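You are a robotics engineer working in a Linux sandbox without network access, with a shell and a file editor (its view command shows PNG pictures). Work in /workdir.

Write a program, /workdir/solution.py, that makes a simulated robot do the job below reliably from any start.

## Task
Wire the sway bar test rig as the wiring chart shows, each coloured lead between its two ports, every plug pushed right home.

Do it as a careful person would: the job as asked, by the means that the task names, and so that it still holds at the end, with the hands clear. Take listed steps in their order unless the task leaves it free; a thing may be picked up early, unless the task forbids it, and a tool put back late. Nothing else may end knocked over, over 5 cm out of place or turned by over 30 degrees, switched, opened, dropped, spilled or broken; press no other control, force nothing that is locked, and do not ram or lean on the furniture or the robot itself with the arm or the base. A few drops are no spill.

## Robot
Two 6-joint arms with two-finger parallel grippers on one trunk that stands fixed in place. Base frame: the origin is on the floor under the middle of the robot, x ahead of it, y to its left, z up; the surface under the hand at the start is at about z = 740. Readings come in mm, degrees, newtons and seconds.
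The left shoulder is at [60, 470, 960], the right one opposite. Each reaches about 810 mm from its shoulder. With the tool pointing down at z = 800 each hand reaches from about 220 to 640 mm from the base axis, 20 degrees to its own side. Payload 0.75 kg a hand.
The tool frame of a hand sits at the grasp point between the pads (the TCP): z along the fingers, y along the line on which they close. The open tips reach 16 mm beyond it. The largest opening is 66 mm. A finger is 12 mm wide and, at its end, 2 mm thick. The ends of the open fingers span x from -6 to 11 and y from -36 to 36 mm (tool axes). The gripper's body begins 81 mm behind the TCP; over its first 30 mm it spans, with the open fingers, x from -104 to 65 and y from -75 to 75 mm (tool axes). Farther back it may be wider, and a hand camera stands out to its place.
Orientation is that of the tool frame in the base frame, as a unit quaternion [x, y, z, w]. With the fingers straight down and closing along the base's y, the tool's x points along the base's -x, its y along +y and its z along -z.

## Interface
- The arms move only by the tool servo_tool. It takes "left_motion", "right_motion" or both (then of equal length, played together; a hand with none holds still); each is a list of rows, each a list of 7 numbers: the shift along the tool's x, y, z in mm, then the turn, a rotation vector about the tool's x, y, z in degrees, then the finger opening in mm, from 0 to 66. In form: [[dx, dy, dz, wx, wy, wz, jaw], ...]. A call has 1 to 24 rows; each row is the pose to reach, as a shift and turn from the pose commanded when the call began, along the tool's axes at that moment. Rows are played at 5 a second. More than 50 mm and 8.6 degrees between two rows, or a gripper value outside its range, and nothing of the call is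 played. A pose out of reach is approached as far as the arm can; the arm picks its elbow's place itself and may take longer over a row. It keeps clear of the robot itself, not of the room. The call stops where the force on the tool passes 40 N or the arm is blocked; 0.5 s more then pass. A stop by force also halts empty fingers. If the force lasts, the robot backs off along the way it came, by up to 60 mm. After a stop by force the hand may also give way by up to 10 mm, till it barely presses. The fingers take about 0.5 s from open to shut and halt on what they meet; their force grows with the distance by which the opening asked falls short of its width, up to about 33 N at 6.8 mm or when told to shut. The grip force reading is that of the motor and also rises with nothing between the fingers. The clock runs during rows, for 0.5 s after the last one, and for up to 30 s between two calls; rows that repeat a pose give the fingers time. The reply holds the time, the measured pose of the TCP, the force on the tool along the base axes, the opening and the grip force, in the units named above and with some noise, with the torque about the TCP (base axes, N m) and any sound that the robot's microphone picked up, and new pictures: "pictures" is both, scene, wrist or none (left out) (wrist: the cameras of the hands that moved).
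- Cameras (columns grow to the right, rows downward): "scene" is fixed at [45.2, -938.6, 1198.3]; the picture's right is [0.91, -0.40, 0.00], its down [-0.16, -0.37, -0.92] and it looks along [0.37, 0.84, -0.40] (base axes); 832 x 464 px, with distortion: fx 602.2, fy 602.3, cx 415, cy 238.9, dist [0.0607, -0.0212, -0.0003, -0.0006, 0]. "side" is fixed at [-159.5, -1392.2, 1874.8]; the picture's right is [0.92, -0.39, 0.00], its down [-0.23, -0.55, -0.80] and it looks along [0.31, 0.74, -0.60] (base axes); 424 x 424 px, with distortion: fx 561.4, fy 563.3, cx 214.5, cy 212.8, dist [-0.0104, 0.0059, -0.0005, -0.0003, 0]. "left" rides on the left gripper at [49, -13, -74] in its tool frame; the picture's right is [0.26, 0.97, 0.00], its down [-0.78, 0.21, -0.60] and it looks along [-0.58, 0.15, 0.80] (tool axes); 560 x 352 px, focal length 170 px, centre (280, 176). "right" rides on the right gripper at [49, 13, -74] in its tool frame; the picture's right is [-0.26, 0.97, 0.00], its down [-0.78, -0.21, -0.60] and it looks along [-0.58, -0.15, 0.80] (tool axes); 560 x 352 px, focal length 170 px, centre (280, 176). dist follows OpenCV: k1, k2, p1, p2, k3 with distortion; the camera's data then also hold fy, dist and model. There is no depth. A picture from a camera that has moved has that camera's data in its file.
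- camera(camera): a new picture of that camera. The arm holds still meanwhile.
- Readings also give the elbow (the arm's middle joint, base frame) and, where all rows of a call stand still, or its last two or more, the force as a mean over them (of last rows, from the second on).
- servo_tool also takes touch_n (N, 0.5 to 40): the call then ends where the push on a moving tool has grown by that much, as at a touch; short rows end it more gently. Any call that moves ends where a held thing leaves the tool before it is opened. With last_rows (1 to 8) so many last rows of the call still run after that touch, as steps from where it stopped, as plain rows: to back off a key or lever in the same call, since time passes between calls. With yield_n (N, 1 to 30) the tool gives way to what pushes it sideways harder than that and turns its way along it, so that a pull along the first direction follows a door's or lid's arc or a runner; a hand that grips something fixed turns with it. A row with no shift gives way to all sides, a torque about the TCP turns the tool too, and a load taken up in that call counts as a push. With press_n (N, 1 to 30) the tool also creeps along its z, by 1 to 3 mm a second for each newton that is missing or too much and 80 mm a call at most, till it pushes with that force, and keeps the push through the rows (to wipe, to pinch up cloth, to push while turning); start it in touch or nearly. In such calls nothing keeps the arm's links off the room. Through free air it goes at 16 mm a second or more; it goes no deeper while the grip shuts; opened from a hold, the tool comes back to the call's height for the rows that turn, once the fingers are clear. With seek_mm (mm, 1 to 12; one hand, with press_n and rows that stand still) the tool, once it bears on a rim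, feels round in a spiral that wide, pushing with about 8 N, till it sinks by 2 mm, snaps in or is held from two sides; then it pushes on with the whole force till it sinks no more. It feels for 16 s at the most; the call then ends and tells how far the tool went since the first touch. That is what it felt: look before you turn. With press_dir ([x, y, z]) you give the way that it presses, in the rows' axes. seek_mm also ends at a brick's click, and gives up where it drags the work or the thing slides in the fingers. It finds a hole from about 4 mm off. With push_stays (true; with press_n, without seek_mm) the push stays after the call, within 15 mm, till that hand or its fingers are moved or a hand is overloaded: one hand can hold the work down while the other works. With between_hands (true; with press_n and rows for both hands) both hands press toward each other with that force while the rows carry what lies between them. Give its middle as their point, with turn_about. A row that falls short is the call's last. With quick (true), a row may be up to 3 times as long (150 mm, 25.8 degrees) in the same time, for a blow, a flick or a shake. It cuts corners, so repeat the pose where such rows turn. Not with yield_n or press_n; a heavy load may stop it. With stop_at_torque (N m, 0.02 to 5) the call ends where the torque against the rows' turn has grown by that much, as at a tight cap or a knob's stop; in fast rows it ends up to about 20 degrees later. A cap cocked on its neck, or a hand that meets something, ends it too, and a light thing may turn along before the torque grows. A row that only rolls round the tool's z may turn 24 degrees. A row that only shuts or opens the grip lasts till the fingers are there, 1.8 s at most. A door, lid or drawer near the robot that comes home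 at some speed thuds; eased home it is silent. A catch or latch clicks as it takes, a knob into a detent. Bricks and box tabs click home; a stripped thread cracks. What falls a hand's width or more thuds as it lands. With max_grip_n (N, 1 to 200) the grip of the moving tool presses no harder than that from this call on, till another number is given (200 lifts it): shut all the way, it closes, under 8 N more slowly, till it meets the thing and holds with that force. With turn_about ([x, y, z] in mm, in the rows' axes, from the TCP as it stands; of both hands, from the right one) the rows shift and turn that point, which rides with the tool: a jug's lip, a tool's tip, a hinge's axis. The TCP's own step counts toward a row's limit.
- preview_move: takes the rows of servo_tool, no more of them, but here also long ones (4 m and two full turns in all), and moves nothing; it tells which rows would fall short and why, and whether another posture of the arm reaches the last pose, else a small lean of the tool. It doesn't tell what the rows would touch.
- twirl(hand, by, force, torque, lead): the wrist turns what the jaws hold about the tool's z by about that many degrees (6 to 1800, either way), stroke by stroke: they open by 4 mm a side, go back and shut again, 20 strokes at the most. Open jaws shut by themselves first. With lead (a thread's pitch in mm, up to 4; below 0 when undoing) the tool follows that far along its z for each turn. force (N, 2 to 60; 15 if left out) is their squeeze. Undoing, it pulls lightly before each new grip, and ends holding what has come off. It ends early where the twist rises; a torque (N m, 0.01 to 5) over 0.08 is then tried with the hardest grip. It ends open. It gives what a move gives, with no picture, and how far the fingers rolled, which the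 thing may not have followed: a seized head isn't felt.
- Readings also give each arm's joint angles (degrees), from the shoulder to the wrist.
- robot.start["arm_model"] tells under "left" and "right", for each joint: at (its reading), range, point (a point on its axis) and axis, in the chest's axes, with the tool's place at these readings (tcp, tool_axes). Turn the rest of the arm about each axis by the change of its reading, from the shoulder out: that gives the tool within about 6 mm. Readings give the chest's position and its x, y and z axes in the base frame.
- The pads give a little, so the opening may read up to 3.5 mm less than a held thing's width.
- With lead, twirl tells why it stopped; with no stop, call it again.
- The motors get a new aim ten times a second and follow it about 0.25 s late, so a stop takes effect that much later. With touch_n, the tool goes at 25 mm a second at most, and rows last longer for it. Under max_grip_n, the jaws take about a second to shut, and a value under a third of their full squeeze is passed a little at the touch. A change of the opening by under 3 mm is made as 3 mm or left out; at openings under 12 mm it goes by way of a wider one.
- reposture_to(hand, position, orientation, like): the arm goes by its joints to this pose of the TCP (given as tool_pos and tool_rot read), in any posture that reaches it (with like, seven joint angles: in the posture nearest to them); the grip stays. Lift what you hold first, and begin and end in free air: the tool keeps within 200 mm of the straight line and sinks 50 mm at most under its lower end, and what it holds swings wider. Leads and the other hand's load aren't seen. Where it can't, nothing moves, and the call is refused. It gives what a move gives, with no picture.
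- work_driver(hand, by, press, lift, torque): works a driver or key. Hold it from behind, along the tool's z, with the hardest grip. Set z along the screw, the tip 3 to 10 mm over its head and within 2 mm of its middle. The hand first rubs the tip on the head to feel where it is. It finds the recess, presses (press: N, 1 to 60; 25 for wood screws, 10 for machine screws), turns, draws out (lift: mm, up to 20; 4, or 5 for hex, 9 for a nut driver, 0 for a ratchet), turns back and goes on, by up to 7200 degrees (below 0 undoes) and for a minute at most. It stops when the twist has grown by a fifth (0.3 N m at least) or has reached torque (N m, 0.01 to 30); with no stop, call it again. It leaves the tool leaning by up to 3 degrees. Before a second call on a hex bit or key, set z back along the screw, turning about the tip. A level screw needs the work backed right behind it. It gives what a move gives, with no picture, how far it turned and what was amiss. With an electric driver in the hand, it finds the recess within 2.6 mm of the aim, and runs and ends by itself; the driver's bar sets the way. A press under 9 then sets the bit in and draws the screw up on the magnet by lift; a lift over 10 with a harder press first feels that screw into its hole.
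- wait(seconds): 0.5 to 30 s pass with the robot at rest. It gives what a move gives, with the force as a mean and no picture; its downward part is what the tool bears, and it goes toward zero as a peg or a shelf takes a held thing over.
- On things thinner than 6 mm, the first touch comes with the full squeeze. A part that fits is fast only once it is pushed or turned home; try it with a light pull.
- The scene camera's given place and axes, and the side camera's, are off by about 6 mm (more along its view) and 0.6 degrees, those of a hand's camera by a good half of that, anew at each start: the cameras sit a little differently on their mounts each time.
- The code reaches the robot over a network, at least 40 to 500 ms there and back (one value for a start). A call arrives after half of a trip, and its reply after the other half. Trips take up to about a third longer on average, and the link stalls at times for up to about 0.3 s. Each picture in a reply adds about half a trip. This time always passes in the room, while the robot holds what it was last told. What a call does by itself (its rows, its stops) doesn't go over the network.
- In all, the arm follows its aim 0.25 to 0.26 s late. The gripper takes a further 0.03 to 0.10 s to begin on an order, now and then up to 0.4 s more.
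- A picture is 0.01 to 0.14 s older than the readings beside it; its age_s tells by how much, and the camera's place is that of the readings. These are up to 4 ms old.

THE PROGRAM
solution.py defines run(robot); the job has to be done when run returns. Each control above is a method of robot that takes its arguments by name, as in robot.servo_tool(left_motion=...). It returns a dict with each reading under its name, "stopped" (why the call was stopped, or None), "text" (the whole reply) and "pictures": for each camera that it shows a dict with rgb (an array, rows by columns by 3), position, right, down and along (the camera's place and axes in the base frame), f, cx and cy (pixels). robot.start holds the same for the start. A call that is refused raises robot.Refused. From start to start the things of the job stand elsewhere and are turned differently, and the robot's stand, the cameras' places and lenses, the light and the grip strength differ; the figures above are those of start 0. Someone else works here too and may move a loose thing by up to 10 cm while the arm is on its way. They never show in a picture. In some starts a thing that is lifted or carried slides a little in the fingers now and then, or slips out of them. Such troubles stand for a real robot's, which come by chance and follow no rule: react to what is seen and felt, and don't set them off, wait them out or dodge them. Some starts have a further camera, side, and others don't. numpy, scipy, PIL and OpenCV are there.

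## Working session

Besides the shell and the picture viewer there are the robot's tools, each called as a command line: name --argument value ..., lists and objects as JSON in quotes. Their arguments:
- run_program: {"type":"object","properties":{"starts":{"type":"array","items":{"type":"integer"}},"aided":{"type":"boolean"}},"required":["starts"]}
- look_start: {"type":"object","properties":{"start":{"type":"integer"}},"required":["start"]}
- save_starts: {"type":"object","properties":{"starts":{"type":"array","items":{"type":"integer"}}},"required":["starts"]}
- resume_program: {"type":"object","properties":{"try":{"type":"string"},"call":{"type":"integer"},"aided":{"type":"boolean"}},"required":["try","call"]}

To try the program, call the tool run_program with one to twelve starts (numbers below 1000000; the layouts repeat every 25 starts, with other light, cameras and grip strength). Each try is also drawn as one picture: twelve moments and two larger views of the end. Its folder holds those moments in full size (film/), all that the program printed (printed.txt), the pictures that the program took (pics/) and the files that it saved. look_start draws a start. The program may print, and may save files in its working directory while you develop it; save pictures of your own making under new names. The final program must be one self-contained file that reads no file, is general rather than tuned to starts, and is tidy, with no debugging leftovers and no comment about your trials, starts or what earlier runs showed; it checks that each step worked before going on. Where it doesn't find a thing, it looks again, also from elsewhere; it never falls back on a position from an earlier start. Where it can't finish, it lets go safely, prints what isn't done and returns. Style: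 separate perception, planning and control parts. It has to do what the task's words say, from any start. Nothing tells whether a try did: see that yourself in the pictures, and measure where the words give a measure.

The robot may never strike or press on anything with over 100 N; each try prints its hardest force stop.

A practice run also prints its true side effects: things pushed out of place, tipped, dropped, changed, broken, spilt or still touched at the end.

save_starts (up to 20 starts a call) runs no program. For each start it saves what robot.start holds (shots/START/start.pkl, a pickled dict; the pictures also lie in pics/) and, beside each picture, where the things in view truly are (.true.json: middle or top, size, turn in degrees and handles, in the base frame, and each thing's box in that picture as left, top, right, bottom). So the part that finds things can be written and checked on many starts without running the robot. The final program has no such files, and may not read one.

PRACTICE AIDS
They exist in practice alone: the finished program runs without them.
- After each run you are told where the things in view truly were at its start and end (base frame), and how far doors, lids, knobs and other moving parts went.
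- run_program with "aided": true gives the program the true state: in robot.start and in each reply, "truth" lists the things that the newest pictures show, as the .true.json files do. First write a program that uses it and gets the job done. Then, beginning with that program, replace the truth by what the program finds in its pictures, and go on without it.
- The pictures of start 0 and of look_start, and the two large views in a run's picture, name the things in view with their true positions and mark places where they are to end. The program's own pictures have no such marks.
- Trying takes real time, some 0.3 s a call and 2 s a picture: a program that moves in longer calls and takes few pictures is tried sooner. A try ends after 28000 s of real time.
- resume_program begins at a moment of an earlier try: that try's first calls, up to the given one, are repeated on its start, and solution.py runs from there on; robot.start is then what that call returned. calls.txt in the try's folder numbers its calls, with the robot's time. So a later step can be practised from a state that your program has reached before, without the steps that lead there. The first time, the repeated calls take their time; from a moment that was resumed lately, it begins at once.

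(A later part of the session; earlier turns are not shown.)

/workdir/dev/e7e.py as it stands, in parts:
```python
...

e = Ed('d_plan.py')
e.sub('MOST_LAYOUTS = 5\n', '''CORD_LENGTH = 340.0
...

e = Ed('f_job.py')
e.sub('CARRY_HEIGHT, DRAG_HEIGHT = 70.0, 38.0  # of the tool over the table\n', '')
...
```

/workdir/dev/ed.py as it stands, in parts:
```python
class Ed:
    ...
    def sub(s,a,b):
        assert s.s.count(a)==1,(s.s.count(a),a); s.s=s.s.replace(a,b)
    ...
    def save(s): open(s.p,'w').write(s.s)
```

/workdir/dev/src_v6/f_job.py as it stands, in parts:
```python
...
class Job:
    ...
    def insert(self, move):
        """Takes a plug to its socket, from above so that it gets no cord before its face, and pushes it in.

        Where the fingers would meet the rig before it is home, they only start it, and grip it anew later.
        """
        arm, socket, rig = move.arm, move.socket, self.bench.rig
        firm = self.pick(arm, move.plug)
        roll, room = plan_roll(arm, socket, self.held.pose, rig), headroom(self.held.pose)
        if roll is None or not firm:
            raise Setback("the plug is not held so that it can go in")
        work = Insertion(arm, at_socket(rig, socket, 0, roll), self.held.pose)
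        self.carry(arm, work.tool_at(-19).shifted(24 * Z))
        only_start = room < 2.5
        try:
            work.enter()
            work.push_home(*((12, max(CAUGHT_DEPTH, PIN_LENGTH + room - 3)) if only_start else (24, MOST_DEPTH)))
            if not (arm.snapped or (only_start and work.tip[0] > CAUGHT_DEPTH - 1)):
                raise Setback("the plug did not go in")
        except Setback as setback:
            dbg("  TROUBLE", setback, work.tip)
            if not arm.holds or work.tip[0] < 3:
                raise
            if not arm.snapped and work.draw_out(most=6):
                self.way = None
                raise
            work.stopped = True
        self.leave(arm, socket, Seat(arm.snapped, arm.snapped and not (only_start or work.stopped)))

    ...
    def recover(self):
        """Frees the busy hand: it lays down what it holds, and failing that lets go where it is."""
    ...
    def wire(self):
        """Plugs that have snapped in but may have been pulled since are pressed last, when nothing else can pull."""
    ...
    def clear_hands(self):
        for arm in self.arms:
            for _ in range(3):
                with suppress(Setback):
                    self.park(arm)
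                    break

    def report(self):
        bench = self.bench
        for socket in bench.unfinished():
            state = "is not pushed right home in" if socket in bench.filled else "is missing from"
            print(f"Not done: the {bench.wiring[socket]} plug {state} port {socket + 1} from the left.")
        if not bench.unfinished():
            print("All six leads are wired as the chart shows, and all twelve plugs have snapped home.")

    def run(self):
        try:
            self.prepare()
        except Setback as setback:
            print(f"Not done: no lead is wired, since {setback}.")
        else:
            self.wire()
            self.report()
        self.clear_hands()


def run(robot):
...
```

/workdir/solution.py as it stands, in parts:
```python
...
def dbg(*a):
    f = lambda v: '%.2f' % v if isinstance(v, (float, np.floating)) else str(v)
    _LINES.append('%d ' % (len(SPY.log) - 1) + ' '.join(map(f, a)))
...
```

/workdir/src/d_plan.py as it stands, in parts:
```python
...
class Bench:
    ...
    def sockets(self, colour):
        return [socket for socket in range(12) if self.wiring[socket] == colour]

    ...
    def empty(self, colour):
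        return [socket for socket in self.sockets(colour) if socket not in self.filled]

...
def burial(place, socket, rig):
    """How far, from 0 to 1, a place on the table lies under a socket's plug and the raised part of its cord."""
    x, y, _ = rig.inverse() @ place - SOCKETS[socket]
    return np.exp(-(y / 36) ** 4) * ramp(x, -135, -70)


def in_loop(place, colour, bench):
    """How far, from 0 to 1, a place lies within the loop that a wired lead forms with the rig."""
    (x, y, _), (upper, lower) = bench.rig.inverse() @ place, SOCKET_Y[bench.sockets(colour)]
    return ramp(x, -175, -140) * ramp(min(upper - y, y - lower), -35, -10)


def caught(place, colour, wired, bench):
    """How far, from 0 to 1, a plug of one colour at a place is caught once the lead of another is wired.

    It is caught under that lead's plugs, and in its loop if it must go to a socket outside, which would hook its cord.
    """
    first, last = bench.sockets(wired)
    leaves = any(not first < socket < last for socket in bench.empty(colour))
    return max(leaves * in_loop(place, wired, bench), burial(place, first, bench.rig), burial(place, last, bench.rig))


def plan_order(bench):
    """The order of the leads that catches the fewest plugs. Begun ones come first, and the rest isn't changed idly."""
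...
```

```bash
cd /workdir/dev; for s in 153 156 159 154 160; do ./b3.sh 030_start$s | grep "STOP\|SETBACK\|PRESS\|==" | cut -c1-240; done; ./b3.sh 030_start158 030_start161| grep -v "^[0-9]* PRESS" | cut -c1-170
```

```text
== 030_start153
350 r yellow [339. 15.4] 6 0.05 h-69 mv-0.4 t0.93 al-4. c0.00 g12.7 T p18:19,-1,-2 STOP40 N p20:18,-0,-3 TROUBLE the plug did not go in [17.7 -0.4 -3.1] p-6:17,-0,-2 s6:12
383 PRESS 6 Seat(F, F, T, 12.4) g12.7 p12:15,-0,-0S s6:14
== 030_start156
275 PRESS 3 Seat(F, F, T, None) g16.2 p12:15,0,-1S s3:12
416 r yellow [351.6 -3.7] 6 0.09 h-78 mv-0.5 t0.91 al-4. c0.00 g12.9 T p20:21,1,-1S STOP40 N p22:20,-0,-2S s6:14
585 PRESS 6 Seat(T, F, T, 14.4) g12.9 p14:16,-0,1 s6:15
601 PRESS 8 Seat(T, F, T, 10.9) g12.9 p14:14,-0,-0 s8:13 s11:15 s10:15 s9:15 s8:13 s7:17 s6:14 s5:15 s4:15? s3:12 s2:13 s1:14 s0:17
== 030_start159
436 r green [ 421.2 -282.9] 5 0.03 h24 mv-0.4 t0.97 al-4. c0.00 g12.8 T p14:13,0,-1 STOP40 N p14:15,2,-1 TROUBLE the plug did not go in [14.3 1.6 -0.4] p-6:14,1,1 s5:11 RING SHOWS 5
470 PRESS 5 Seat(F, F, T, 10.8) SETBACK the fingers came down on something
478 PRESS 5 Seat(F, F, T, 10.8) g13.0 p14:16,0,1S s5:15
== 030_start154
285 l yellow [355.1 190.2] LAYOUT right 5.39 SETBACK the yellow plug does not show from close by
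== 030_start160
245 r black [ 384.8 -174.6] 7 0.24 h-70 mv0.3 t0.82 al2. c0.38 SETBACK the fingers came down on something
== 030_start158
68 survey [(yellow, [469, 257], 15, 0.97), (red, [468, 76], -30, 0.97), (yellow, [493, 204], 20, 0.96), (red, 
70 l yellow [493.1 204.4] LAYOUT left 0.06 h20 mv-0.7 t0.94 al-4. c0.00 g12.8 spot [360.2 244.4 749.9] 0.00
92 l red [463.9 70.6] 2 0.36 h-26 mv-0.6 t0.95 al-4. c0.04 g12.8 T p12:16,0,0S s2:14
127 l red [505.9 128.3] 0 0.04 h-34 mv-0.6 t0.95 al-4. c0.01 g12.8 T p12:16,0,0S s0:15
153 l white [452.4 17.5] 3 0.65 h19 mv-0.4 t0.95 al-4. c0.00 g12.8 T p16:19,0,-0S s3:12?
184 r white [471.3 -35.8] 8 0.10 h17 mv-1. t0.94 al-4. c0.00 g12.8 T p12:16,-1,0S s8:12
212 r black [ 470.4 -159.8] 7 0.63 h22 mv-1. t0.89 al-4. c0.00 g12.8 T p16:19,-1,-1S s7:17
243 r black [ 449.2 -107.8] 4 0.39 h16 mv-0.9 t0.88 al-4. c0.00 g12.8 T p8:-1,-4,-6 T p14:15,-0,-3S s4:16?
284 l yellow [401.7 246.1] LAYOUT right 4.36 h45 mv0.1 t0.94 al-4. c0.05 g12.8 spot [340.2 -10. 749.9] -45.00
305 l yellow [428.9 232. ] 1 1.09 h55 mv-0. t0.95 al-4. c0.00 g12.8 T p8:1,-2,-7 T p12:17,0,-3S s1:14
345 r yellow [337. 1.9] 6 0.08 h-58 mv-0.9 t0.94 al-4. c0.00 g12.8 T p8:-1,1,-8 T p14:16,-0,-4S s6:15
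388 r blue [ 384. -363.7] LAYOUT right 0.03 h15 mv-1. t0.97 al-4. c0.00 g12.8 spot [ 330.2 -403.7 753.9] 0.00
410 r green [ 473.6 -336. ] 10 0.47 h31 mv-0.5 t0.95 al-4. c0.00 g12.8 T p12:17,-1,-0S s10:15
438 r green [ 439.7 -293.2] 5 0.02 h23 mv-0.5 t0.97 al-4. c0.00 g12.8 T p14:18,-0,-0S s5:15
476 r blue [ 398.2 -439.3] 11 0.95 h-7 mv-0.4 t0.97 al-4. c0.02 g12.8 T p14:18,-1,-1S s11:15
510 r blue [ 396. -226.2] DRAW 4.02 cord [ 359.7 -250.4 757.5] [-52.4 -41.7 -0. ] cord aside -1.00 0.95 g2.2 s11:15 s10:15 s8:13 s7:16 s5:15 s4:15? s3:14?
543 r blue [ 339.7 -247.4] 9 0.14 h79 mv-0.8 t0.95 al-4. c0.01 g12.8 T p14:18,-1,-0S s9:15 s11:15 s10:15 s9:15 s8:12 s7:16 s6:14 s5:15 s4:16? s3:14? s2:13 s1:15 s0:15
== 030_start161
68 survey [(red, [505, 80], 2, 0.96), (red, [508, 24], 3, 0.94), (yellow, [430, 131], -2, 0.9), (white, [421, 
70 l yellow [433. 131.] LAYOUT left 0.09 h-1 mv-1. t0.93 al-4. c0.00 g12.8 spot [353.2 201. 747.7] 0.00
90 l yellow [432.1 75.1] LAYOUT left 1.16 h-1 mv-1.4 t0.89 al-10. c1.11 g12.8 spot [353.2 135.1 747.7] 0.00
110 l red [460.7 100.3] 0 0.78 h-10 mv-1.1 t0.95 al-4. c0.02 g12.8 T p16:17,-0,-2S s0:14
144 l red [485.9 19.9] 2 0.07 h-15 mv-1.1 t0.95 al-4. c0.01 g12.8 T p12:16,-1,-0S s2:14
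176 l white [420.1 50.3] 3 0.96 h0 mv-0.4 t0.94 al-4. c0.00 g13.0 T p14:17,-1,-1S s3:9 s11:26? s11:-0? s11:-12?
228 survey [(green, [441, -283], 0, 0.99), (green, [440, -339], -1, 0.99), (blue, [532, -454], 23, 0.96), (blu
230 r white [408.6 -36.1] 8 0.05 h-14 mv-0.6 t0.94 al-4. c0.04 g12.8 T p12:16,-1,0S s11:23? s8:14 s11:13?
268 r black [ 449.6 -144.6] 4 1.22 h-36 mv-1.7 t0.90 al-4. c0.01 g12.8 T p14:17,-0,-1S s4:14?
298 r black [ 417.1 -189.9] 7 0.32 h-39 mv-1.6 t0.88 al2. c0.42 g13.0 T p12:14,-0,0S s11:23? s7:16
325 l yellow [377.1 208.3] DRAW 5.84 cord [296.8 125.5 755.4] [ -27.7 -136.2 -0. ] cord aside 0.00 0.96 g2.8 s0:14 s2:14
346 l yellow [315.9 156.8] 1 0.85 h53 mv1.2 t0.94 al-4. c0.00 g12.8 T p14:19,-1,-2S s1:14
385 r yellow [357.5 72.8] 6 0.12 h43 mv0.5 t0.93 al-4. c0.00 g13.0 T p8:-1,-0,-7 T p18:18,-1,-3S s11:19? s6:13 s11:27?
426 r green [ 440.9 -338.9] 10 0.49 h-1 mv-1. t0.95 al-4. c0.01 g12.8 T p14:17,-0,-1S s11:-6? s10:14
463 r green [ 441.7 -282.6] 5 0.02 h2 mv-1.1 t0.95 al-4. c0.00 g12.8 T p12:16,-1,-0S s5:15 s11:0?
499 r blue [ 508.7 -403.5] 9 0.74 h24 mv-0.1 t0.96 al-4. c0.00 g12.8 T p14:18,-0,-0S s9:15
532 r blue [ 532.7 -454.7] 11 0.13 h-10 mv-0.7 t0.95 al-7. c0.18 g13.0 T p12:15,-1,0S s11:14 s11:14 s10:15 s9:15 s8:14 s7:15 s6:13 s5:15 s4:15? s3:14 s2:14 s1:15 s0:14
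```

```bash
cd /workdir/dev; python3 - <<'P'
from ed import Ed
e=Ed('d_plan.py')
e.sub('''    It is caught under that lead's plugs, and in its loop if it must go to a socket outside, which would hook its cord.
    """
    first, last = bench.sockets(wired)
    leaves = any(not first < socket < last for socket in bench.empty(colour))
    return max(leaves * in_loop(place, wired, bench), burial(place, first, bench.rig), burial(place, last, bench.rig))
''','''    It is caught under that lead's plugs, and in its loop if it must go to a socket outside, which would hook its cord.
    Of a lead that is half wired, only the plug that is still to come counts.
    """
    first, last = bench.sockets(wired)
    leaves = any(not first < socket < last for socket in bench.empty(colour))
    buried = max(burial(place, socket, bench.rig) for socket in bench.empty(wired) or (first, last))
    return max(leaves * in_loop(place, wired, bench), buried)
''')
e.save()
e=Ed('f_job.py')
e.sub('''            except Setback as setback:
                dbg("SETBACK", setback)
                self.recover()
''','''            except (Setback, ValueError, cv2.error) as setback:  # the last two, of a picture that can't be made out
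                dbg("SETBACK", setback)
                print(f"Looking again, since {setback}.")
                self.recover()
''')
e.sub('''            self.wire()
            self.report()
        self.clear_hands()
''','''            self.wire()
            self.report()
        finally:
            self.clear_hands()
''')
e.save()
P
cat clean.py; cd /workdir; python3 dev/clean.py /workdir/solution.py; wc -l solution.py; grep -n "dbg\|open(" solution.py; rm -rf dev/src_v7; cp -r src dev/src_v7; cp solution.py dev/final_v7.py; python3 -c "
import importlib.util as u; s=u.spec_from_file_location('s','/workdir/solution.py'); m=u.module_from_spec(s); import sys; sys.modules['s']=m; s.loader.exec_module(m); print('ok')"
```

```text
# builds the clean program from src into the given path, and lints it
import ast,glob,sys,re,collections
src=''.join(open(f).read() for f in sorted(glob.glob('/workdir/src/[a-f]_*.py')))
lines=src.split('\n'); drop=set()
for n in ast.walk(ast.parse(src)):
    if isinstance(n,ast.Expr) and isinstance(n.value,ast.Call) and getattr(n.value.func,'id','').startswith('dbg'): drop|=set(range(n.lineno-1,n.end_lineno))
out='\n'.join(l for i,l in enumerate(lines) if i not in drop).rstrip('\n')+'\n'
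tree=ast.parse(out); open(sys.argv[1],'w').write(out)
for i,l in enumerate(out.split('\n')):
    if len(l)>120 or l!=l.rstrip(): print('LONG',i+1,len(l),l.strip())
assert 'dbg' not in out and '\n\n\n\n' not in out
loads=collections.Counter([n.id for n in ast.walk(tree) if isinstance(n,ast.Name) and isinstance(n.ctx,ast.Load)]+[n.attr for n in ast.walk(tree) if isinstance(n,ast.Attribute) and isinstance(n.ctx,ast.Load)])
for n in ast.walk(tree):
    names=[n.name] if isinstance(n,(ast.FunctionDef,ast.ClassDef)) else [n.id] if isinstance(n,ast.Name) and isinstance(n.ctx,ast.Store) else [n.attr] if isinstance(n,ast.Attribute) and isinstance(n.ctx,ast.Store) else [a.asname or a.name for a in n.names] if isinstance(n,(ast.Import,ast.ImportFrom)) else []
    for x in names:
        if not loads[x] and not x.startswith('_'): print('UNUSED',x,n.lineno)
    if isinstance(n,ast.FunctionDef):
        ld={m.id for m in ast.walk(n) if isinstance(m,ast.Name) and isinstance(m.ctx,ast.Load)}
        st={m.id for m in ast.walk(n) if isinstance(m,ast.Name) and isinstance(m.ctx,ast.Store)}|{a.arg for a in n.args.args}
        for x in st-ld-{'_','self'}: print('LOCAL UNUSED',n.name,x)
print(out.count('\n'),'lines')
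1830 lines
1830 solution.py
ok
```

run_program --starts '[12,13,14,15,16,17,18,19,20,21,22,23]'

```text
start 12: the program ran to its end; ended at 1164 s after 657 calls; force stops 0; side effects: none; picture: runs/031_start12/film.png
truly, at the start (base frame, mm): red test lead middle [293.0, 101.0, 743.0]; red plug middle [426.0, 126.0, 747.0], turned -89.0 degrees; red plug middle [419.0, 73.0, 747.0], turned -96.0 degrees; yellow test lead middle [354.0, 192.0, 743.0]; yellow plug middle [473.0, 253.0, 747.0], turned -74.0 degrees; yellow plug middle [487.0, 199.0, 747.0], turned -73.0 degrees; black test lead middle [287.0, -107.0, 743.0]; black plug middle [414.0, -146.0, 747.0], turned -119.0 degrees; black plug middle [386.0, -194.0, 747.0], turned -111.0 degrees; white test lead middle [340.0, -2.0, 743.0]; white plug middle [468.0, 32.0, 747.0], turned -87.0 degrees; white plug middle [471.0, -24.0, 747.0], turned -87.0 degrees; blue test lead middle [310.0, -461.0, 743.0]; blue plug middle [416.0, -382.0, 747.0], turned -65.0 degrees; blue plug middle [439.0, -433.0, 747.0], turned -65.0 degrees; green test lead middle [371.0, -132.0, 744.0]
truly, at the end (base frame, mm): red test lead middle [402.0, 135.0, 756.0]; red plug middle [528.0, 200.0, 776.0], turned -90.0 degrees; red plug middle [528.0, 75.0, 776.0], turned -90.0 degrees; yellow test lead middle [425.0, 8.0, 760.0]; yellow plug middle [528.0, 155.0, 776.0], turned -90.0 degrees; yellow plug middle [528.0, -140.0, 776.0], turned -90.0 degrees; black test lead middle [406.0, -104.0, 757.0]; black plug middle [528.0, -15.0, 776.0], turned -90.0 degrees; black plug middle [528.0, -185.0, 776.0], turned -90.0 degrees; white test lead middle [418.0, -99.0, 757.0]; white plug middle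 [528.0, 30.0, 776.0], turned -90.0 degrees; white plug middle [528.0, -230.0, 776.0], turned -90.0 degrees; blue test lead middle [402.0, -335.0, 756.0]; blue plug middle [528.0, -275.0, 776.0], turned -90.0 degrees; blue plug middle [528.0, -400.0, 776.0], turned -90.0 degrees; green test lead middle [427.0, -207.0, 759.0]
Looking again, since the fingers came down on something.
Looking again, since the fingers came down on something.
All six leads are wired as the chart shows, and all twelve plugs have snapped home.

start 13: the program ran to its end; ended at 1849 s after 998 calls; force stops 0; side effects: none; picture: runs/031_start13/film.png
truly, at the start (base frame, mm): red test lead middle [334.0, 66.0, 743.0]; red plug middle [455.0, 101.0, 747.0], turned -75.0 degrees; red plug middle [469.0, 47.0, 747.0], turned -75.0 degrees; yellow test lead middle [366.0, 277.0, 743.0]; yellow plug middle [498.0, 286.0, 747.0], turned -98.0 degrees; yellow plug middle [490.0, 230.0, 747.0], turned -98.0 degrees; black test lead middle [291.0, -142.0, 743.0]; black plug middle [423.0, -126.0, 747.0], turned -95.0 degrees; black plug middle [417.0, -182.0, 747.0], turned -95.0 degrees; white test lead middle [278.0, -33.0, 743.0]; white plug middle [396.0, 28.0, 747.0], turned -75.0 degrees; white plug middle [411.0, -26.0, 747.0], turned -75.0 degrees; blue test lead middle [310.0, -468.0, 743.0]; blue plug middle [428.0, -407.0, 747.0], turned -75.0 degrees; blue plug middle [442.0, -462.0, 747.0], turned -75.0 degrees; green test lead middle [272.0, -305.0, 743.0]
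truly, at the end (base frame, mm): red test lead middle [404.0, 155.0, 756.0]; red plug middle [528.0, 200.0, 776.0], turned -90.0 degrees; red plug middle [528.0, 75.0, 776.0], turned -90.0 degrees; yellow test lead middle [425.0, 8.0, 761.0]; yellow plug middle [528.0, 155.0, 776.0], turned -89.0 degrees; yellow plug middle [528.0, -140.0, 776.0], turned -90.0 degrees; black test lead middle [406.0, -100.0, 754.0]; black plug middle [528.0, -15.0, 776.0], turned -90.0 degrees; black plug middle [528.0, -185.0, 776.0], turned -90.0 degrees; white test lead middle [419.0, -100.0, 756.0]; white plug middle [528.0, 30.0, 776.0], turned -90.0 degrees; white plug middle [528.0, -230.0, 776.0], turned -90.0 degrees; blue test lead middle [402.0, -339.0, 758.0]; blue plug middle [528.0, -275.0, 776.0], turned -90.0 degrees; blue plug middle [528.0, -400.0, 776.0], turned -90.0 degrees; green test lead middle [432.0, -210.0, 764.0]
Looking again, since the plug did not go in.
Looking again, since the plug did not go in.
Looking again, since the plug did not go in.
Looking again, since there is no plug in the socket.
Looking again, since there is no plug in the socket.
All six leads are wired as the chart shows, and all twelve plugs have snapped home.

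start 14: the program ran to its end; ended at 1199 s after 610 calls; force stops 0; side effects: none; picture: runs/031_start14/film.png
truly, at the start (base frame, mm): red test lead middle [320.0, 54.0, 743.0]; red plug middle [450.0, 85.0, 747.0], turned -89.0 degrees; red plug middle [450.0, 29.0, 747.0], turned -90.0 degrees; yellow test lead middle [322.0, 223.0, 743.0]; yellow plug middle [451.0, 195.0, 747.0], turned -114.0 degrees; yellow plug middle [428.0, 144.0, 747.0], turned -114.0 degrees; black test lead middle [343.0, -151.0, 743.0]; black plug middle [475.0, -157.0, 747.0], turned -105.0 degrees; black plug middle [461.0, -211.0, 747.0], turned -105.0 degrees; white test lead middle [322.0, -18.0, 744.0]; white plug middle [448.0, -45.0, 747.0], turned -115.0 degrees; white plug middle [434.0, -91.0, 747.0], turned -118.0 degrees; blue test lead middle [273.0, -410.0, 743.0]; blue plug middle [404.0, -386.0, 747.0], turned -91.0 degrees; blue plug middle [402.0, -442.0, 747.0], turned -91.0 degrees; green test lead middle [358.0, -307.0, 743.0]
truly, at the end (base frame, mm): red test lead middle [401.0, 139.0, 756.0]; red plug middle [528.0, 200.0, 776.0], turned -90.0 degrees; red plug middle [528.0, 75.0, 776.0], turned -90.0 degrees; yellow test lead middle [425.0, 8.0, 761.0]; yellow plug middle [528.0, 155.0, 776.0], turned -90.0 degrees; yellow plug middle [528.0, -140.0, 776.0], turned -91.0 degrees; black test lead middle [406.0, -97.0, 755.0]; black plug middle [528.0, -15.0, 776.0], turned -90.0 degrees; black plug middle [528.0, -185.0, 776.0], turned -90.0 degrees; white test lead middle [419.0, -100.0, 757.0]; white plug middle [528.0, 30.0, 776.0], turned -89.0 degrees; white plug middle [528.0, -230.0, 776.0], turned -90.0 degrees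; blue test lead middle [402.0, -339.0, 757.0]; blue plug middle [528.0, -275.0, 776.0], turned -90.0 degrees; blue plug middle [528.0, -400.0, 776.0], turned -90.0 degrees; green test lead middle [426.0, -207.0, 759.0]
All six leads are wired as the chart shows, and all twelve plugs have snapped home.

start 15: the program ran to its end; ended at 1053 s after 544 calls; force stops 0; side effects: none; picture: runs/031_start15/film.png
truly, at the start (base frame, mm): red test lead middle [378.0, 107.0, 748.0]; red plug middle [507.0, 84.0, 747.0], turned -112.0 degrees; red plug middle [486.0, 32.0, 747.0], turned -112.0 degrees; yellow test lead middle [280.0, 124.0, 743.0]; yellow plug middle [412.0, 130.0, 747.0], turned -100.0 degrees; yellow plug middle [403.0, 74.0, 747.0], turned -100.0 degrees; black test lead middle [379.0, -233.0, 743.0]; black plug middle [478.0, -145.0, 747.0], turned -61.0 degrees; black plug middle [505.0, -194.0, 747.0], turned -61.0 degrees; white test lead middle [346.0, -46.0, 743.0]; white plug middle [478.0, -32.0, 747.0], turned -96.0 degrees; white plug middle [472.0, -88.0, 747.0], turned -96.0 degrees; blue test lead middle [392.0, -523.0, 743.0]; blue plug middle [483.0, -426.0, 747.0], turned -55.0 degrees; blue plug middle [515.0, -471.0, 747.0], turned -55.0 degrees; green test lead middle [368.0, -339.0, 743.0]
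truly, at the end (base frame, mm): red test lead middle [402.0, 143.0, 759.0]; red plug middle [528.0, 200.0, 776.0], turned -90.0 degrees; red plug middle [528.0, 75.0, 776.0], turned -90.0 degrees; yellow test lead middle [425.0, 8.0, 761.0]; yellow plug middle [528.0, 155.0, 776.0], turned -90.0 degrees; yellow plug middle [528.0, -140.0, 776.0], turned -90.0 degrees; black test lead middle [406.0, -96.0, 754.0]; black plug middle [528.0, -15.0, 776.0], turned -90.0 degrees; black plug middle [528.0, -185.0, 776.0], turned -90.0 degrees; white test lead middle [418.0, -100.0, 757.0]; white plug middle [528.0, 30.0, 776.0], turned -90.0 degrees; white plug middle [528.0, -230.0, 776.0], turned -90.0 degrees; blue test lead middle [402.0, -335.0, 757.0]; blue plug middle [528.0, -275.0, 776.0], turned -90.0 degrees; blue plug middle [528.0, -400.0, 776.0], turned -90.0 degrees; green test lead middle [427.0, -207.0, 760.0]
All six leads are wired as the chart shows, and all twelve plugs have snapped home.

start 16: the program ran to its end; ended at 1244 s after 722 calls; force stops 0; side effects: none; picture: runs/031_start16/film.png
truly, at the start (base frame, mm): red test lead middle [371.0, 106.0, 744.0]; red plug middle [506.0, 117.0, 747.0], turned -95.0 degrees; red plug middle [494.0, 63.0, 747.0], turned -99.0 degrees; yellow test lead middle [359.0, 155.0, 744.0]; yellow plug middle [450.0, 226.0, 747.0], turned -78.0 degrees; yellow plug middle [503.0, 187.0, 747.0], turned -68.0 degrees; black test lead middle [304.0, -174.0, 743.0]; black plug middle [435.0, -147.0, 747.0], turned -92.0 degrees; black plug middle [433.0, -203.0, 747.0], turned -92.0 degrees; white test lead middle [305.0, -78.0, 743.0]; white plug middle [408.0, 4.0, 747.0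], turned -63.0 degrees; white plug middle [434.0, -45.0, 747.0], turned -63.0 degrees; blue test lead middle [386.0, -326.0, 744.0]; blue plug middle [512.0, -367.0, 747.0], turned -122.0 degrees; blue plug middle [484.0, -415.0, 747.0], turned -118.0 degrees; green test lead middle [345.0, -303.0, 744.0]
truly, at the end (base frame, mm): red test lead middle [432.0, 78.0, 757.0]; red plug middle [528.0, 200.0, 776.0], turned -89.0 degrees; red plug middle [528.0, 75.0, 776.0], turned -90.0 degrees; yellow test lead middle [430.0, 14.0, 759.0]; yellow plug middle [528.0, 155.0, 776.0], turned -90.0 degrees; yellow plug middle [528.0, -140.0, 776.0], turned -90.0 degrees; black test lead middle [406.0, -99.0, 754.0]; black plug middle [528.0, -15.0, 776.0], turned -90.0 degrees; black plug middle [528.0, -185.0, 776.0], turned -90.0 degrees; white test lead middle [449.0, -104.0, 769.0]; white plug middle [528.0, 30.0, 776.0], turned -90.0 degrees; white plug middle [528.0, -230.0, 776.0], turned -90.0 degrees; blue test lead middle [416.0, -329.0, 762.0]; blue plug middle [528.0, -400.0, 776.0], turned -90.0 degrees; blue plug middle [528.0, -275.0, 776.0], turned -90.0 degrees; green test lead middle [427.0, -207.0, 759.0]
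All six leads are wired as the chart shows, and all twelve plugs have snapped home.

start 17: the program ran to its end; ended at 3871 s after 2036 calls; force stops 2, the hardest at 40 N; side effects: none; picture: runs/031_start17/film.png
truly, at the start (base frame, mm): red test lead middle [314.0, 104.0, 743.0]; red plug middle [446.0, 122.0, 747.0], turned -94.0 degrees; red plug middle [442.0, 87.0, 747.0], turned -87.0 degrees; yellow test lead middle [301.0, 146.0, 745.0]; yellow plug middle [400.0, 235.0, 747.0], turned -59.0 degrees; yellow plug middle [418.0, 201.0, 747.0], turned -51.0 degrees; black test lead middle [357.0, -137.0, 743.0]; black plug middle [487.0, -115.0, 747.0], turned -93.0 degrees; black plug middle [485.0, -171.0, 747.0], turned -93.0 degrees; white test lead middle [345.0, 20.0, 743.0]; white plug middle [478.0, 8.0, 747.0], turned -108.0 degrees; white plug middle [459.0, -44.0, 747.0], turned -111.0 degrees; blue test lead middle [270.0, -356.0, 743.0]; blue plug middle [401.0, -360.0, 747.0], turned -99.0 degrees; blue plug middle [390.0, -414.0, 747.0], turned -107.0 degrees; green test lead middle [307.0, -270.0, 743.0]
truly, at the end (base frame, mm): red test lead middle [378.0, 41.0, 750.0]; red plug middle [419.0, 151.0, 747.0], turned -52.0 degrees; red plug middle [528.0, 75.0, 776.0], turned -90.0 degrees; yellow test lead middle [224.0, 159.0, 743.0]; yellow plug middle [351.0, 203.0, 747.0], turned -77.0 degrees; yellow plug middle [328.0, 218.0, 748.0], turned -47.0 degrees; black test lead middle [405.0, -104.0, 757.0]; black plug middle [528.0, -15.0, 776.0], turned -90.0 degrees; black plug middle [528.0, -185.0, 776.0], turned -90.0 degrees; white test lead middle [427.0, -81.0, 774.0]; white plug middle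 [528.0, 30.0, 776.0], turned -90.0 degrees; white plug middle [528.0, -230.0, 776.0], turned -91.0 degrees; blue test lead middle [402.0, -339.0, 757.0]; blue plug middle [528.0, -275.0, 776.0], turned -90.0 degrees; blue plug middle [528.0, -400.0, 776.0], turned -90.0 degrees; green test lead middle [427.0, -207.0, 757.0]
ce the fingers came down on something.
Looking again, since the fingers came down on something.
Looking again, since the fingers came down on something.
Looking again, since the fingers came down on something.
Looking again, since the fingers came down on something.
Looking again, since the red plug does not show from close by.
Looking again, since the fingers came down on something.
Looking again, since the fingers came down on something.
Looking again, since the fingers came down on something.
Looking again, since the fingers came down on something.
Looking again, since the fingers came down on something.
Looking again, since the fingers came down on something.
Looking again, since the fingers came down on something.
Looking again, since the fingers came down on something.
Looking again, since the fingers came down on something.
Looking again, since the fingers came down on something.
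Looking again, since the fingers came down on something.
Looking again, since the fingers came down on something.
Looking again, since the fingers came down on something.
Looking again, since the fingers came down on something.
Looking again, since the fingers came down on something.
Looking again, since the fingers came down on something.
Looking again, since the fingers came down on something.
Looking again, since the fingers came down on something.
Looking again, since the fingers came down on something.
Looking again, since the fingers came down on something.
Looking again, since the fingers came down on something.
Looking again, since the fingers came down on something.
Looking again, since the fingers came down on something.
Looking again, since the fingers came down on something.
Looking again, since the fingers came down on something.
Looking again, since the fingers came down on something.
Looking again, since the fingers came down on something.
Looking again, since the arm was stopped on its way.
Looking again, since the arm was stopped on its way.
Looking again, since the plug is held back by its cord.
Looking again, since the fingers came down on something.
Not done: the red plug is missing from port 1 from the left.
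Not done: the yellow plug is missing from port 2 from the left.
Not done: the red plug is not pushed right home in port 3 from the left.
Not done: the white plug is not pushed right home in port 4 from the left.
Not done: the yellow plug is missing from port 7 from the left.
Not done: the white plug is not pushed right home in port 9 from the left.

start 18: the program ran to its end; ended at 1054 s after 588 calls; force stops 0; side effects: none; picture: runs/031_start18/film.png
truly, at the start (base frame, mm): red test lead middle [345.0, 56.0, 744.0]; red plug middle [457.0, 118.0, 747.0], turned -71.0 degrees; red plug middle [481.0, 71.0, 747.0], turned -80.0 degrees; yellow test lead middle [389.0, 269.0, 743.0]; yellow plug middle [522.0, 259.0, 747.0], turned -107.0 degrees; yellow plug middle [506.0, 205.0, 747.0], turned -107.0 degrees; black test lead middle [342.0, -111.0, 743.0]; black plug middle [475.0, -112.0, 747.0], turned -103.0 degrees; black plug middle [463.0, -167.0, 747.0], turned -103.0 degrees; white test lead middle [346.0, 5.0, 744.0]; white plug middle [489.0, -14.0, 747.0], turned -105.0 degrees; white plug middle [446.0, -60.0, 747.0], turned -102.0 degrees; blue test lead middle [355.0, -372.0, 743.0]; blue plug middle [485.0, -398.0, 747.0], turned -113.0 degrees; blue plug middle [463.0, -449.0, 747.0], turned -113.0 degrees; green test lead middle [285.0, -228.0, 743.0]
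truly, at the end (base frame, mm): red test lead middle [414.0, 99.0, 758.0]; red plug middle [528.0, 200.0, 776.0], turned -90.0 degrees; red plug middle [528.0, 75.0, 776.0], turned -89.0 degrees; yellow test lead middle [425.0, 7.0, 761.0]; yellow plug middle [528.0, 155.0, 776.0], turned -90.0 degrees; yellow plug middle [528.0, -140.0, 776.0], turned -90.0 degrees; black test lead middle [406.0, -98.0, 754.0]; black plug middle [528.0, -15.0, 776.0], turned -90.0 degrees; black plug middle [528.0, -185.0, 776.0], turned -90.0 degrees; white test lead middle [423.0, -82.0, 759.0]; white plug middle [528.0, 30.0, 776.0], turned -90.0 degrees; white plug middle [528.0, -230.0, 776.0], turned -91.0 degrees; blue test lead middle [402.0, -335.0, 757.0]; blue plug middle [528.0, -275.0, 776.0], turned -90.0 degrees; blue plug middle [528.0, -400.0, 776.0], turned -90.0 degrees; green test lead middle [427.0, -206.0, 759.0]
Looking again, since the black plug does not show from close by.
All six leads are wired as the chart shows, and all twelve plugs have snapped home.

start 19: the program ran to its end; ended at 1151 s after 643 calls; force stops 0; side effects: none; picture: runs/031_start19/film.png
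truly, at the start (base frame, mm): red test lead middle [312.0, 32.0, 743.0]; red plug middle [422.0, 106.0, 747.0], turned -68.0 degrees; red plug middle [443.0, 54.0, 747.0], turned -68.0 degrees; yellow test lead middle [334.0, 217.0, 743.0]; yellow plug middle [466.0, 228.0, 747.0], turned -97.0 degrees; yellow plug middle [459.0, 172.0, 747.0], turned -97.0 degrees; black test lead middle [315.0, -161.0, 743.0]; black plug middle [448.0, -143.0, 747.0], turned -95.0 degrees; black plug middle [441.0, -199.0, 747.0], turned -95.0 degrees; white test lead middle [350.0, -115.0, 744.0]; white plug middle [454.0, -35.0, 747.0], turned -67.0 degrees; white plug middle [482.0, -85.0, 747.0], turned -65.0 degrees; blue test lead middle [287.0, -460.0, 743.0]; blue plug middle [389.0, -376.0, 747.0], turned -63.0 degrees; blue plug middle [415.0, -426.0, 747.0], turned -63.0 degrees; green test lead middle [343.0, -317.0, 743.0]
truly, at the end (base frame, mm): red test lead middle [418.0, 88.0, 759.0]; red plug middle [528.0, 200.0, 776.0], turned -90.0 degrees; red plug middle [528.0, 75.0, 776.0], turned -90.0 degrees; yellow test lead middle [425.0, 6.0, 761.0]; yellow plug middle [528.0, 155.0, 776.0], turned -90.0 degrees; yellow plug middle [528.0, -140.0, 776.0], turned -90.0 degrees; black test lead middle [421.0, -97.0, 755.0]; black plug middle [528.0, -15.0, 776.0], turned -89.0 degrees; black plug middle [528.0, -185.0, 776.0], turned -90.0 degrees; white test lead middle [451.0, -75.0, 764.0]; white plug middle [528.0, 30.0, 776.0], turned -90.0 degrees; white plug middle [528.0, -230.0, 776.0], turned -91.0 degrees; blue test lead middle [402.0, -340.0, 757.0]; blue plug middle [528.0, -275.0, 776.0], turned -90.0 degrees; blue plug middle [528.0, -400.0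, 776.0], turned -90.0 degrees; green test lead middle [427.0, -207.0, 759.0]
Looking again, since the black plug does not show from close by.
Looking again, since the fingers came down on something.
All six leads are wired as the chart shows, and all twelve plugs have snapped home.

start 20: the program ran to its end; ended at 1490 s after 820 calls; force stops 0; side effects: none; picture: runs/031_start20/film.png
truly, at the start (base frame, mm): red test lead middle [311.0, 70.0, 745.0]; red plug middle [442.0, 100.0, 747.0], turned -88.0 degrees; red plug middle [433.0, 78.0, 747.0], turned -68.0 degrees; yellow test lead middle [359.0, 158.0, 743.0]; yellow plug middle [449.0, 261.0, 747.0], turned -50.0 degrees; yellow plug middle [475.0, 211.0, 747.0], turned -54.0 degrees; black test lead middle [294.0, -167.0, 744.0]; black plug middle [430.0, -151.0, 747.0], turned -97.0 degrees; black plug middle [416.0, -206.0, 747.0], turned -92.0 degrees; white test lead middle [360.0, 14.0, 743.0]; white plug middle [491.0, 22.0, 747.0], turned -94.0 degrees; white plug middle [485.0, -32.0, 747.0], turned -99.0 degrees; blue test lead middle [379.0, -335.0, 744.0]; blue plug middle [508.0, -369.0, 747.0], turned -117.0 degrees; blue plug middle [482.0, -418.0, 747.0], turned -118.0 degrees; green test lead middle [297.0, -249.0, 744.0]
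truly, at the end (base frame, mm): red test lead middle [402.0, 134.0, 756.0]; red plug middle [528.0, 200.0, 776.0], turned -90.0 degrees; red plug middle [528.0, 75.0, 776.0], turned -90.0 degrees; yellow test lead middle [449.0, 7.0, 767.0]; yellow plug middle [528.0, -140.0, 776.0], turned -91.0 degrees; yellow plug middle [528.0, 155.0, 776.0], turned -90.0 degrees; black test lead middle [408.0, -112.0, 755.0]; black plug middle [528.0, -15.0, 776.0], turned -90.0 degrees; black plug middle [528.0, -185.0, 776.0], turned -90.0 degrees; white test lead middle [418.0, -98.0, 759.0]; white plug middle [528.0, 30.0, 776.0], turned -90.0 degrees; white plug middle [528.0, -230.0, 776.0], turned -90.0 degrees; blue test lead middle [413.0, -333.0, 758.0]; blue plug middle [528.0, -400.0, 776.0], turned -90.0 degrees; blue plug middle [528.0, -275.0, 776.0], turned -90.0 degrees; green test lead middle [427.0, -207.0, 760.0]
Looking again, since the fingers came down on something.
Looking again, since the fingers came down on something.
All six leads are wired as the chart shows, and all twelve plugs have snapped home.

start 21: the program ran to its end; ended at 1229 s after 670 calls; force stops 0; side effects: none; picture: runs/031_start21/film.png
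truly, at the start (base frame, mm): red test lead middle [382.0, 1.0, 743.0]; red plug middle [479.0, 92.0, 747.0], turned -59.0 degrees; red plug middle [508.0, 45.0, 747.0], turned -59.0 degrees; yellow test lead middle [345.0, 278.0, 743.0]; yellow plug middle [478.0, 276.0, 747.0], turned -103.0 degrees; yellow plug middle [465.0, 221.0, 747.0], turned -103.0 degrees; black test lead middle [271.0, -80.0, 743.0]; black plug middle [399.0, -113.0, 747.0], turned -116.0 degrees; black plug middle [375.0, -163.0, 747.0], turned -117.0 degrees; white test lead middle [370.0, -165.0, 743.0]; white plug middle [494.0, -120.0, 747.0], turned -82.0 degrees; white plug middle [502.0, -175.0, 747.0], turned -82.0 degrees; blue test lead middle [278.0, -379.0, 743.0]; blue plug middle [408.0, -349.0, 747.0], turned -89.0 degrees; blue plug middle [409.0, -405.0, 747.0], turned -89.0 degrees; green test lead middle [333.0, -275.0, 743.0]
truly, at the end (base frame, mm): red test lead middle [405.0, 116.0, 756.0]; red plug middle [528.0, 200.0, 776.0], turned -90.0 degrees; red plug middle [528.0, 75.0, 776.0], turned -90.0 degrees; yellow test lead middle [425.0, 4.0, 758.0]; yellow plug middle [528.0, 155.0, 776.0], turned -89.0 degrees; yellow plug middle [528.0, -140.0, 776.0], turned -90.0 degrees; black test lead middle [434.0, -82.0, 761.0]; black plug middle [528.0, -185.0, 776.0], turned -91.0 degrees; black plug middle [528.0, -15.0, 776.0], turned -90.0 degrees; white test lead middle [419.0, -100.0, 755.0]; white plug middle [528.0, 30.0, 776.0], turned -90.0 degrees; white plug middle [528.0, -230.0, 776.0], turned -90.0 degrees; blue test lead middle [402.0, -340.0, 757.0]; blue plug middle [528.0, -275.0, 776.0], turned -90.0 degrees; blue plug middle [528.0,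 -400.0, 776.0], turned -90.0 degrees; green test lead middle [426.0, -211.0, 759.0]
All six leads are wired as the chart shows, and all twelve plugs have snapped home.

start 22: the program ran to its end; ended at 174 s after 73 calls; force stops 0; side effects: none; picture: runs/031_start22/film.png
truly, at the start (base frame, mm): red test lead middle [342.0, 299.0, 744.0]; red plug middle [485.0, 301.0, 747.0], turned -96.0 degrees; red plug middle [449.0, 238.0, 747.0], turned -97.0 degrees; yellow test lead middle [339.0, 331.0, 745.0]; yellow plug middle [455.0, 403.0, 747.0], turned -68.0 degrees; yellow plug middle [465.0, 351.0, 747.0], turned -65.0 degrees; black test lead middle [382.0, 16.0, 743.0]; black plug middle [491.0, 90.0, 747.0], turned -68.0 degrees; black plug middle [512.0, 38.0, 747.0], turned -68.0 degrees; white test lead middle [309.0, 188.0, 743.0]; white plug middle [442.0, 194.0, 747.0], turned -99.0 degrees; white plug middle [432.0, 139.0, 747.0], turned -99.0 degrees; blue test lead middle [292.0, -123.0, 745.0]; blue plug middle [416.0, -170.0, 747.0], turned -125.0 degrees; blue plug middle [386.0, -219.0, 747.0], turned -121.0 degrees; green test lead middle [350.0, -140.0, 743.0]
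truly, at the end (base frame, mm): red test lead middle [342.0, 299.0, 744.0]; red plug middle [485.0, 301.0, 747.0], turned -96.0 degrees; red plug middle [449.0, 238.0, 747.0], turned -97.0 degrees; yellow test lead middle [339.0, 331.0, 745.0]; yellow plug middle [455.0, 403.0, 747.0], turned -68.0 degrees; yellow plug middle [465.0, 351.0, 747.0], turned -65.0 degrees; black test lead middle [382.0, 16.0, 743.0]; black plug middle [491.0, 90.0, 747.0], turned -68.0 degrees; black plug middle [512.0, 38.0, 747.0], turned -68.0 degrees; white test lead middle [309.0, 188.0, 743.0]; white plug middle [442.0, 194.0, 747.0], turned -99.0 degrees; white plug middle [432.0, 139.0, 747.0], turned -99.0 degrees; blue test lead middle [292.0, -123.0, 745.0]; blue plug middle [416.0, -170.0, 747.0], turned -125.0 degrees; blue plug middle [386.0, -219.0, 747.0], turned -121.0 degrees; green test lead middle [350.0, -140.0, 743.0]
Not done: no lead is wired, since the rig was not found.

start 23: the program ran to its end; ended at 945 s after 536 calls; force stops 0; side effects: none; picture: runs/031_start23/film.png
truly, at the start (base frame, mm): red test lead middle [341.0, 115.0, 743.0]; red plug middle [471.0, 88.0, 747.0], turned -114.0 degrees; red plug middle [448.0, 37.0, 747.0], turned -114.0 degrees; yellow test lead middle [318.0, 226.0, 743.0]; yellow plug middle [448.0, 251.0, 747.0], turned -91.0 degrees; yellow plug middle [447.0, 195.0, 747.0], turned -91.0 degrees; black test lead middle [361.0, -138.0, 743.0]; black plug middle [494.0, -136.0, 747.0], turned -101.0 degrees; black plug middle [483.0, -191.0, 747.0], turned -101.0 degrees; white test lead middle [295.0, -1.0, 743.0]; white plug middle [426.0, -20.0, 747.0], turned -111.0 degrees;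 white plug middle [406.0, -73.0, 747.0], turned -111.0 degrees; blue test lead middle [354.0, -383.0, 743.0]; blue plug middle [481.0, -421.0, 747.0], turned -118.0 degrees; blue plug middle [454.0, -470.0, 747.0], turned -119.0 degrees; green test lead middle [310.0, -319.0, 744.0]
truly, at the end (base frame, mm): red test lead middle [402.0, 139.0, 756.0]; red plug middle [528.0, 200.0, 776.0], turned -90.0 degrees; red plug middle [528.0, 75.0, 776.0], turned -90.0 degrees; yellow test lead middle [425.0, 8.0, 761.0]; yellow plug middle [528.0, 155.0, 776.0], turned -90.0 degrees; yellow plug middle [528.0, -140.0, 776.0], turned -91.0 degrees; black test lead middle [406.0, -102.0, 754.0]; black plug middle [528.0, -15.0, 776.0], turned -89.0 degrees; black plug middle [528.0, -185.0, 776.0], turned -90.0 degrees; white test lead middle [418.0, -100.0, 758.0]; white plug middle [528.0, 30.0, 776.0], turned -90.0 degrees; white plug middle [528.0, -230.0, 776.0], turned -90.0 degrees; blue test lead middle [402.0, -334.0, 757.0]; blue plug middle [528.0, -275.0, 776.0], turned -90.0 degrees; blue plug middle [528.0, -400.0, 776.0], turned -91.0 degrees; green test lead middle [426.0, -207.0, 760.0]
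All six leads are wired as the chart shows, and all twelve plugs have snapped home.
```

View /workdir/runs/031_start22/film.png

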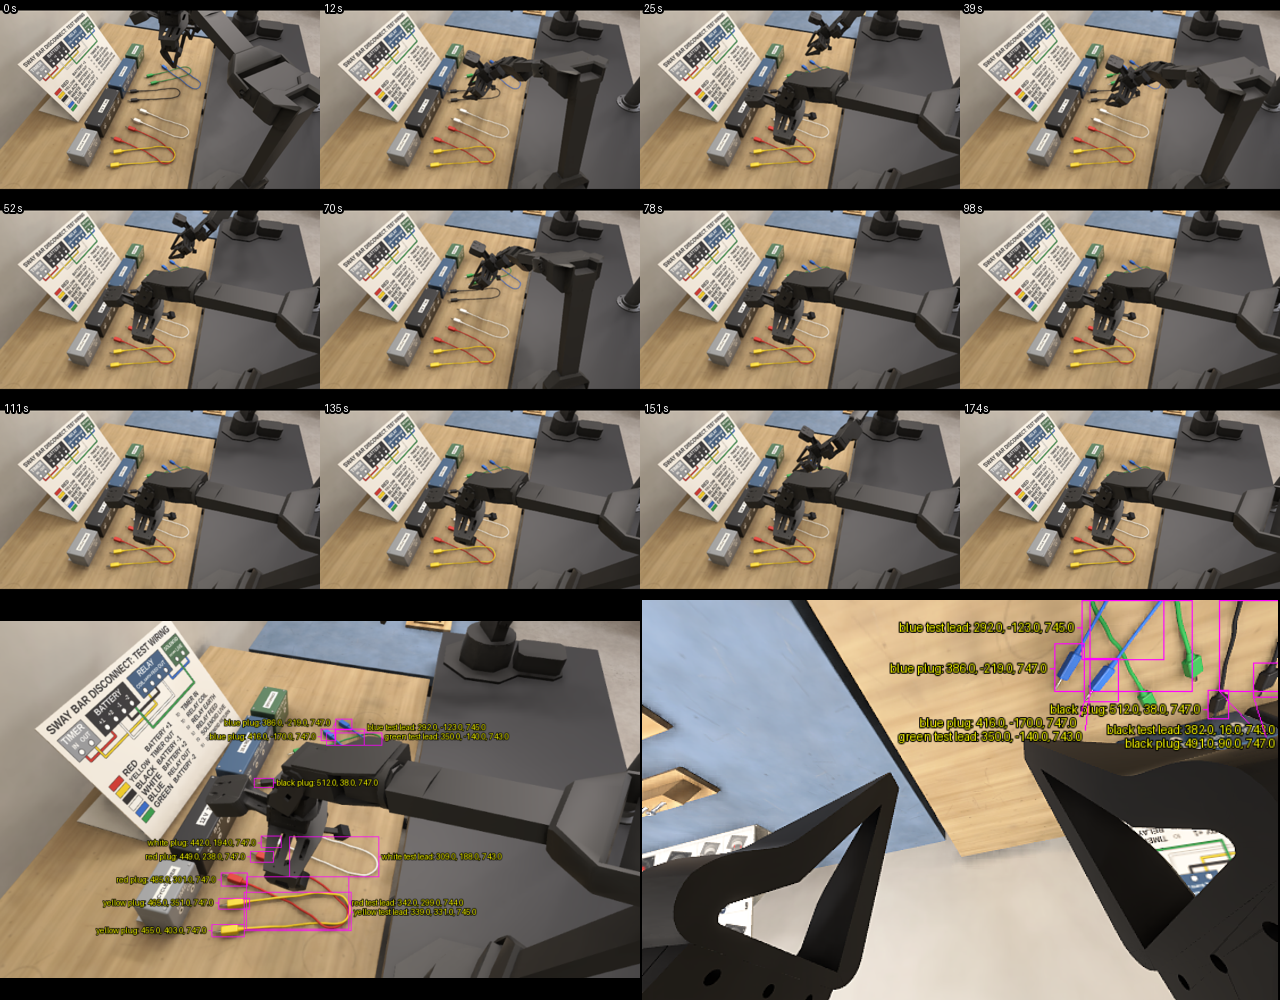

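```bash
cd /workdir; ls runs/031_start22 runs/031_start22/pics | head -30; head -c 900 runs/031_start22/calls.txt; ls shots; cat dev/mont.py
```

```text
runs/031_start22:
calls.txt
film
film.png
pics
printed.txt
solution.py

runs/031_start22/pics:
000_left.json
000_left.png
000_right.json
000_right.png
000_scene.json
000_scene.png
000_side.json
000_side.png
005_left.json
005_left.png
008_left.json
008_left.png
010_left.json
010_left.png
014_right.json
014_right.png
017_right.json
017_right.png
019_right.json
019_right.png
023_left.json
1 2.3 s servo_tool
2 5.9 s servo_tool
3 9.3 s servo_tool
4 10.2 s servo_tool
5 11.7 s servo_tool
6 12.7 s servo_tool
7 14.5 s servo_tool
8 15.4 s servo_tool
9 19.1 s servo_tool
10 22.2 s servo_tool
11 23.2 s servo_tool
12 24.6 s servo_tool
13 25.6 s servo_tool
14 27.5 s servo_tool
15 28.4 s servo_tool
16 33.8 s servo_tool
17 36.6 s servo_tool
18 37.5 s servo_tool
19 39.1 s servo_tool
20 40.1 s servo_tool
21 42.0 s servo_tool
22 42.9 s servo_tool
23 46.6 s servo_tool
24 50.0 s servo_tool
25 50.9 s servo_tool
26 52.3 s servo_tool
27 53.3 s servo_tool
28 55.1 s servo_tool
29 56.1 s servo_tool
30 64.6 s servo_tool
31 68.0 s servo_tool
32 68.9 s servo_tool
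33 70.3 s servo_tool
34 71.3 s servo_tool
35 73.2 s servo_tool
36 74.1 s servo_tool
37 77.8 s servo_tool
38 80.6 s servo_tool
39 81.5 s servo_tool
40 83.0 s servo_tool
41 83.9 s servo_tool
42 85.7 s servo_tool
43 86.7 s servo_tool
44 98.2 s0
1
10
11
2
3
4
5
6
7
8
9
import cv2, numpy as np, sys, os
def mont(files,out,cols=2,scale=1.4,rot=True,crop=None,label=True):
    ims=[]
    for f in files:
        im=cv2.imread(f) if isinstance(f,str) else f
        if crop: im=im[crop[1]:crop[3],crop[0]:crop[2]]
        if rot: im=im[::-1,::-1]
        im=cv2.resize(im,None,fx=scale,fy=scale,interpolation=cv2.INTER_CUBIC)
        if label and isinstance(f,str): cv2.putText(im,os.path.basename(f)[:-4],(4,14),0,0.5,(255,0,255),1)
        ims.append(im)
    h=max(i.shape[0] for i in ims); w=max(i.shape[1] for i in ims)
    ims=[cv2.copyMakeBorder(i,0,h-i.shape[0],0,w-i.shape[1],0) for i in ims]
    while len(ims)%cols: ims.append(np.zeros_like(ims[0]))
    cv2.imwrite(out,np.vstack([np.hstack(ims[j:j+cols]) for j in range(0,len(ims),cols)]))
```

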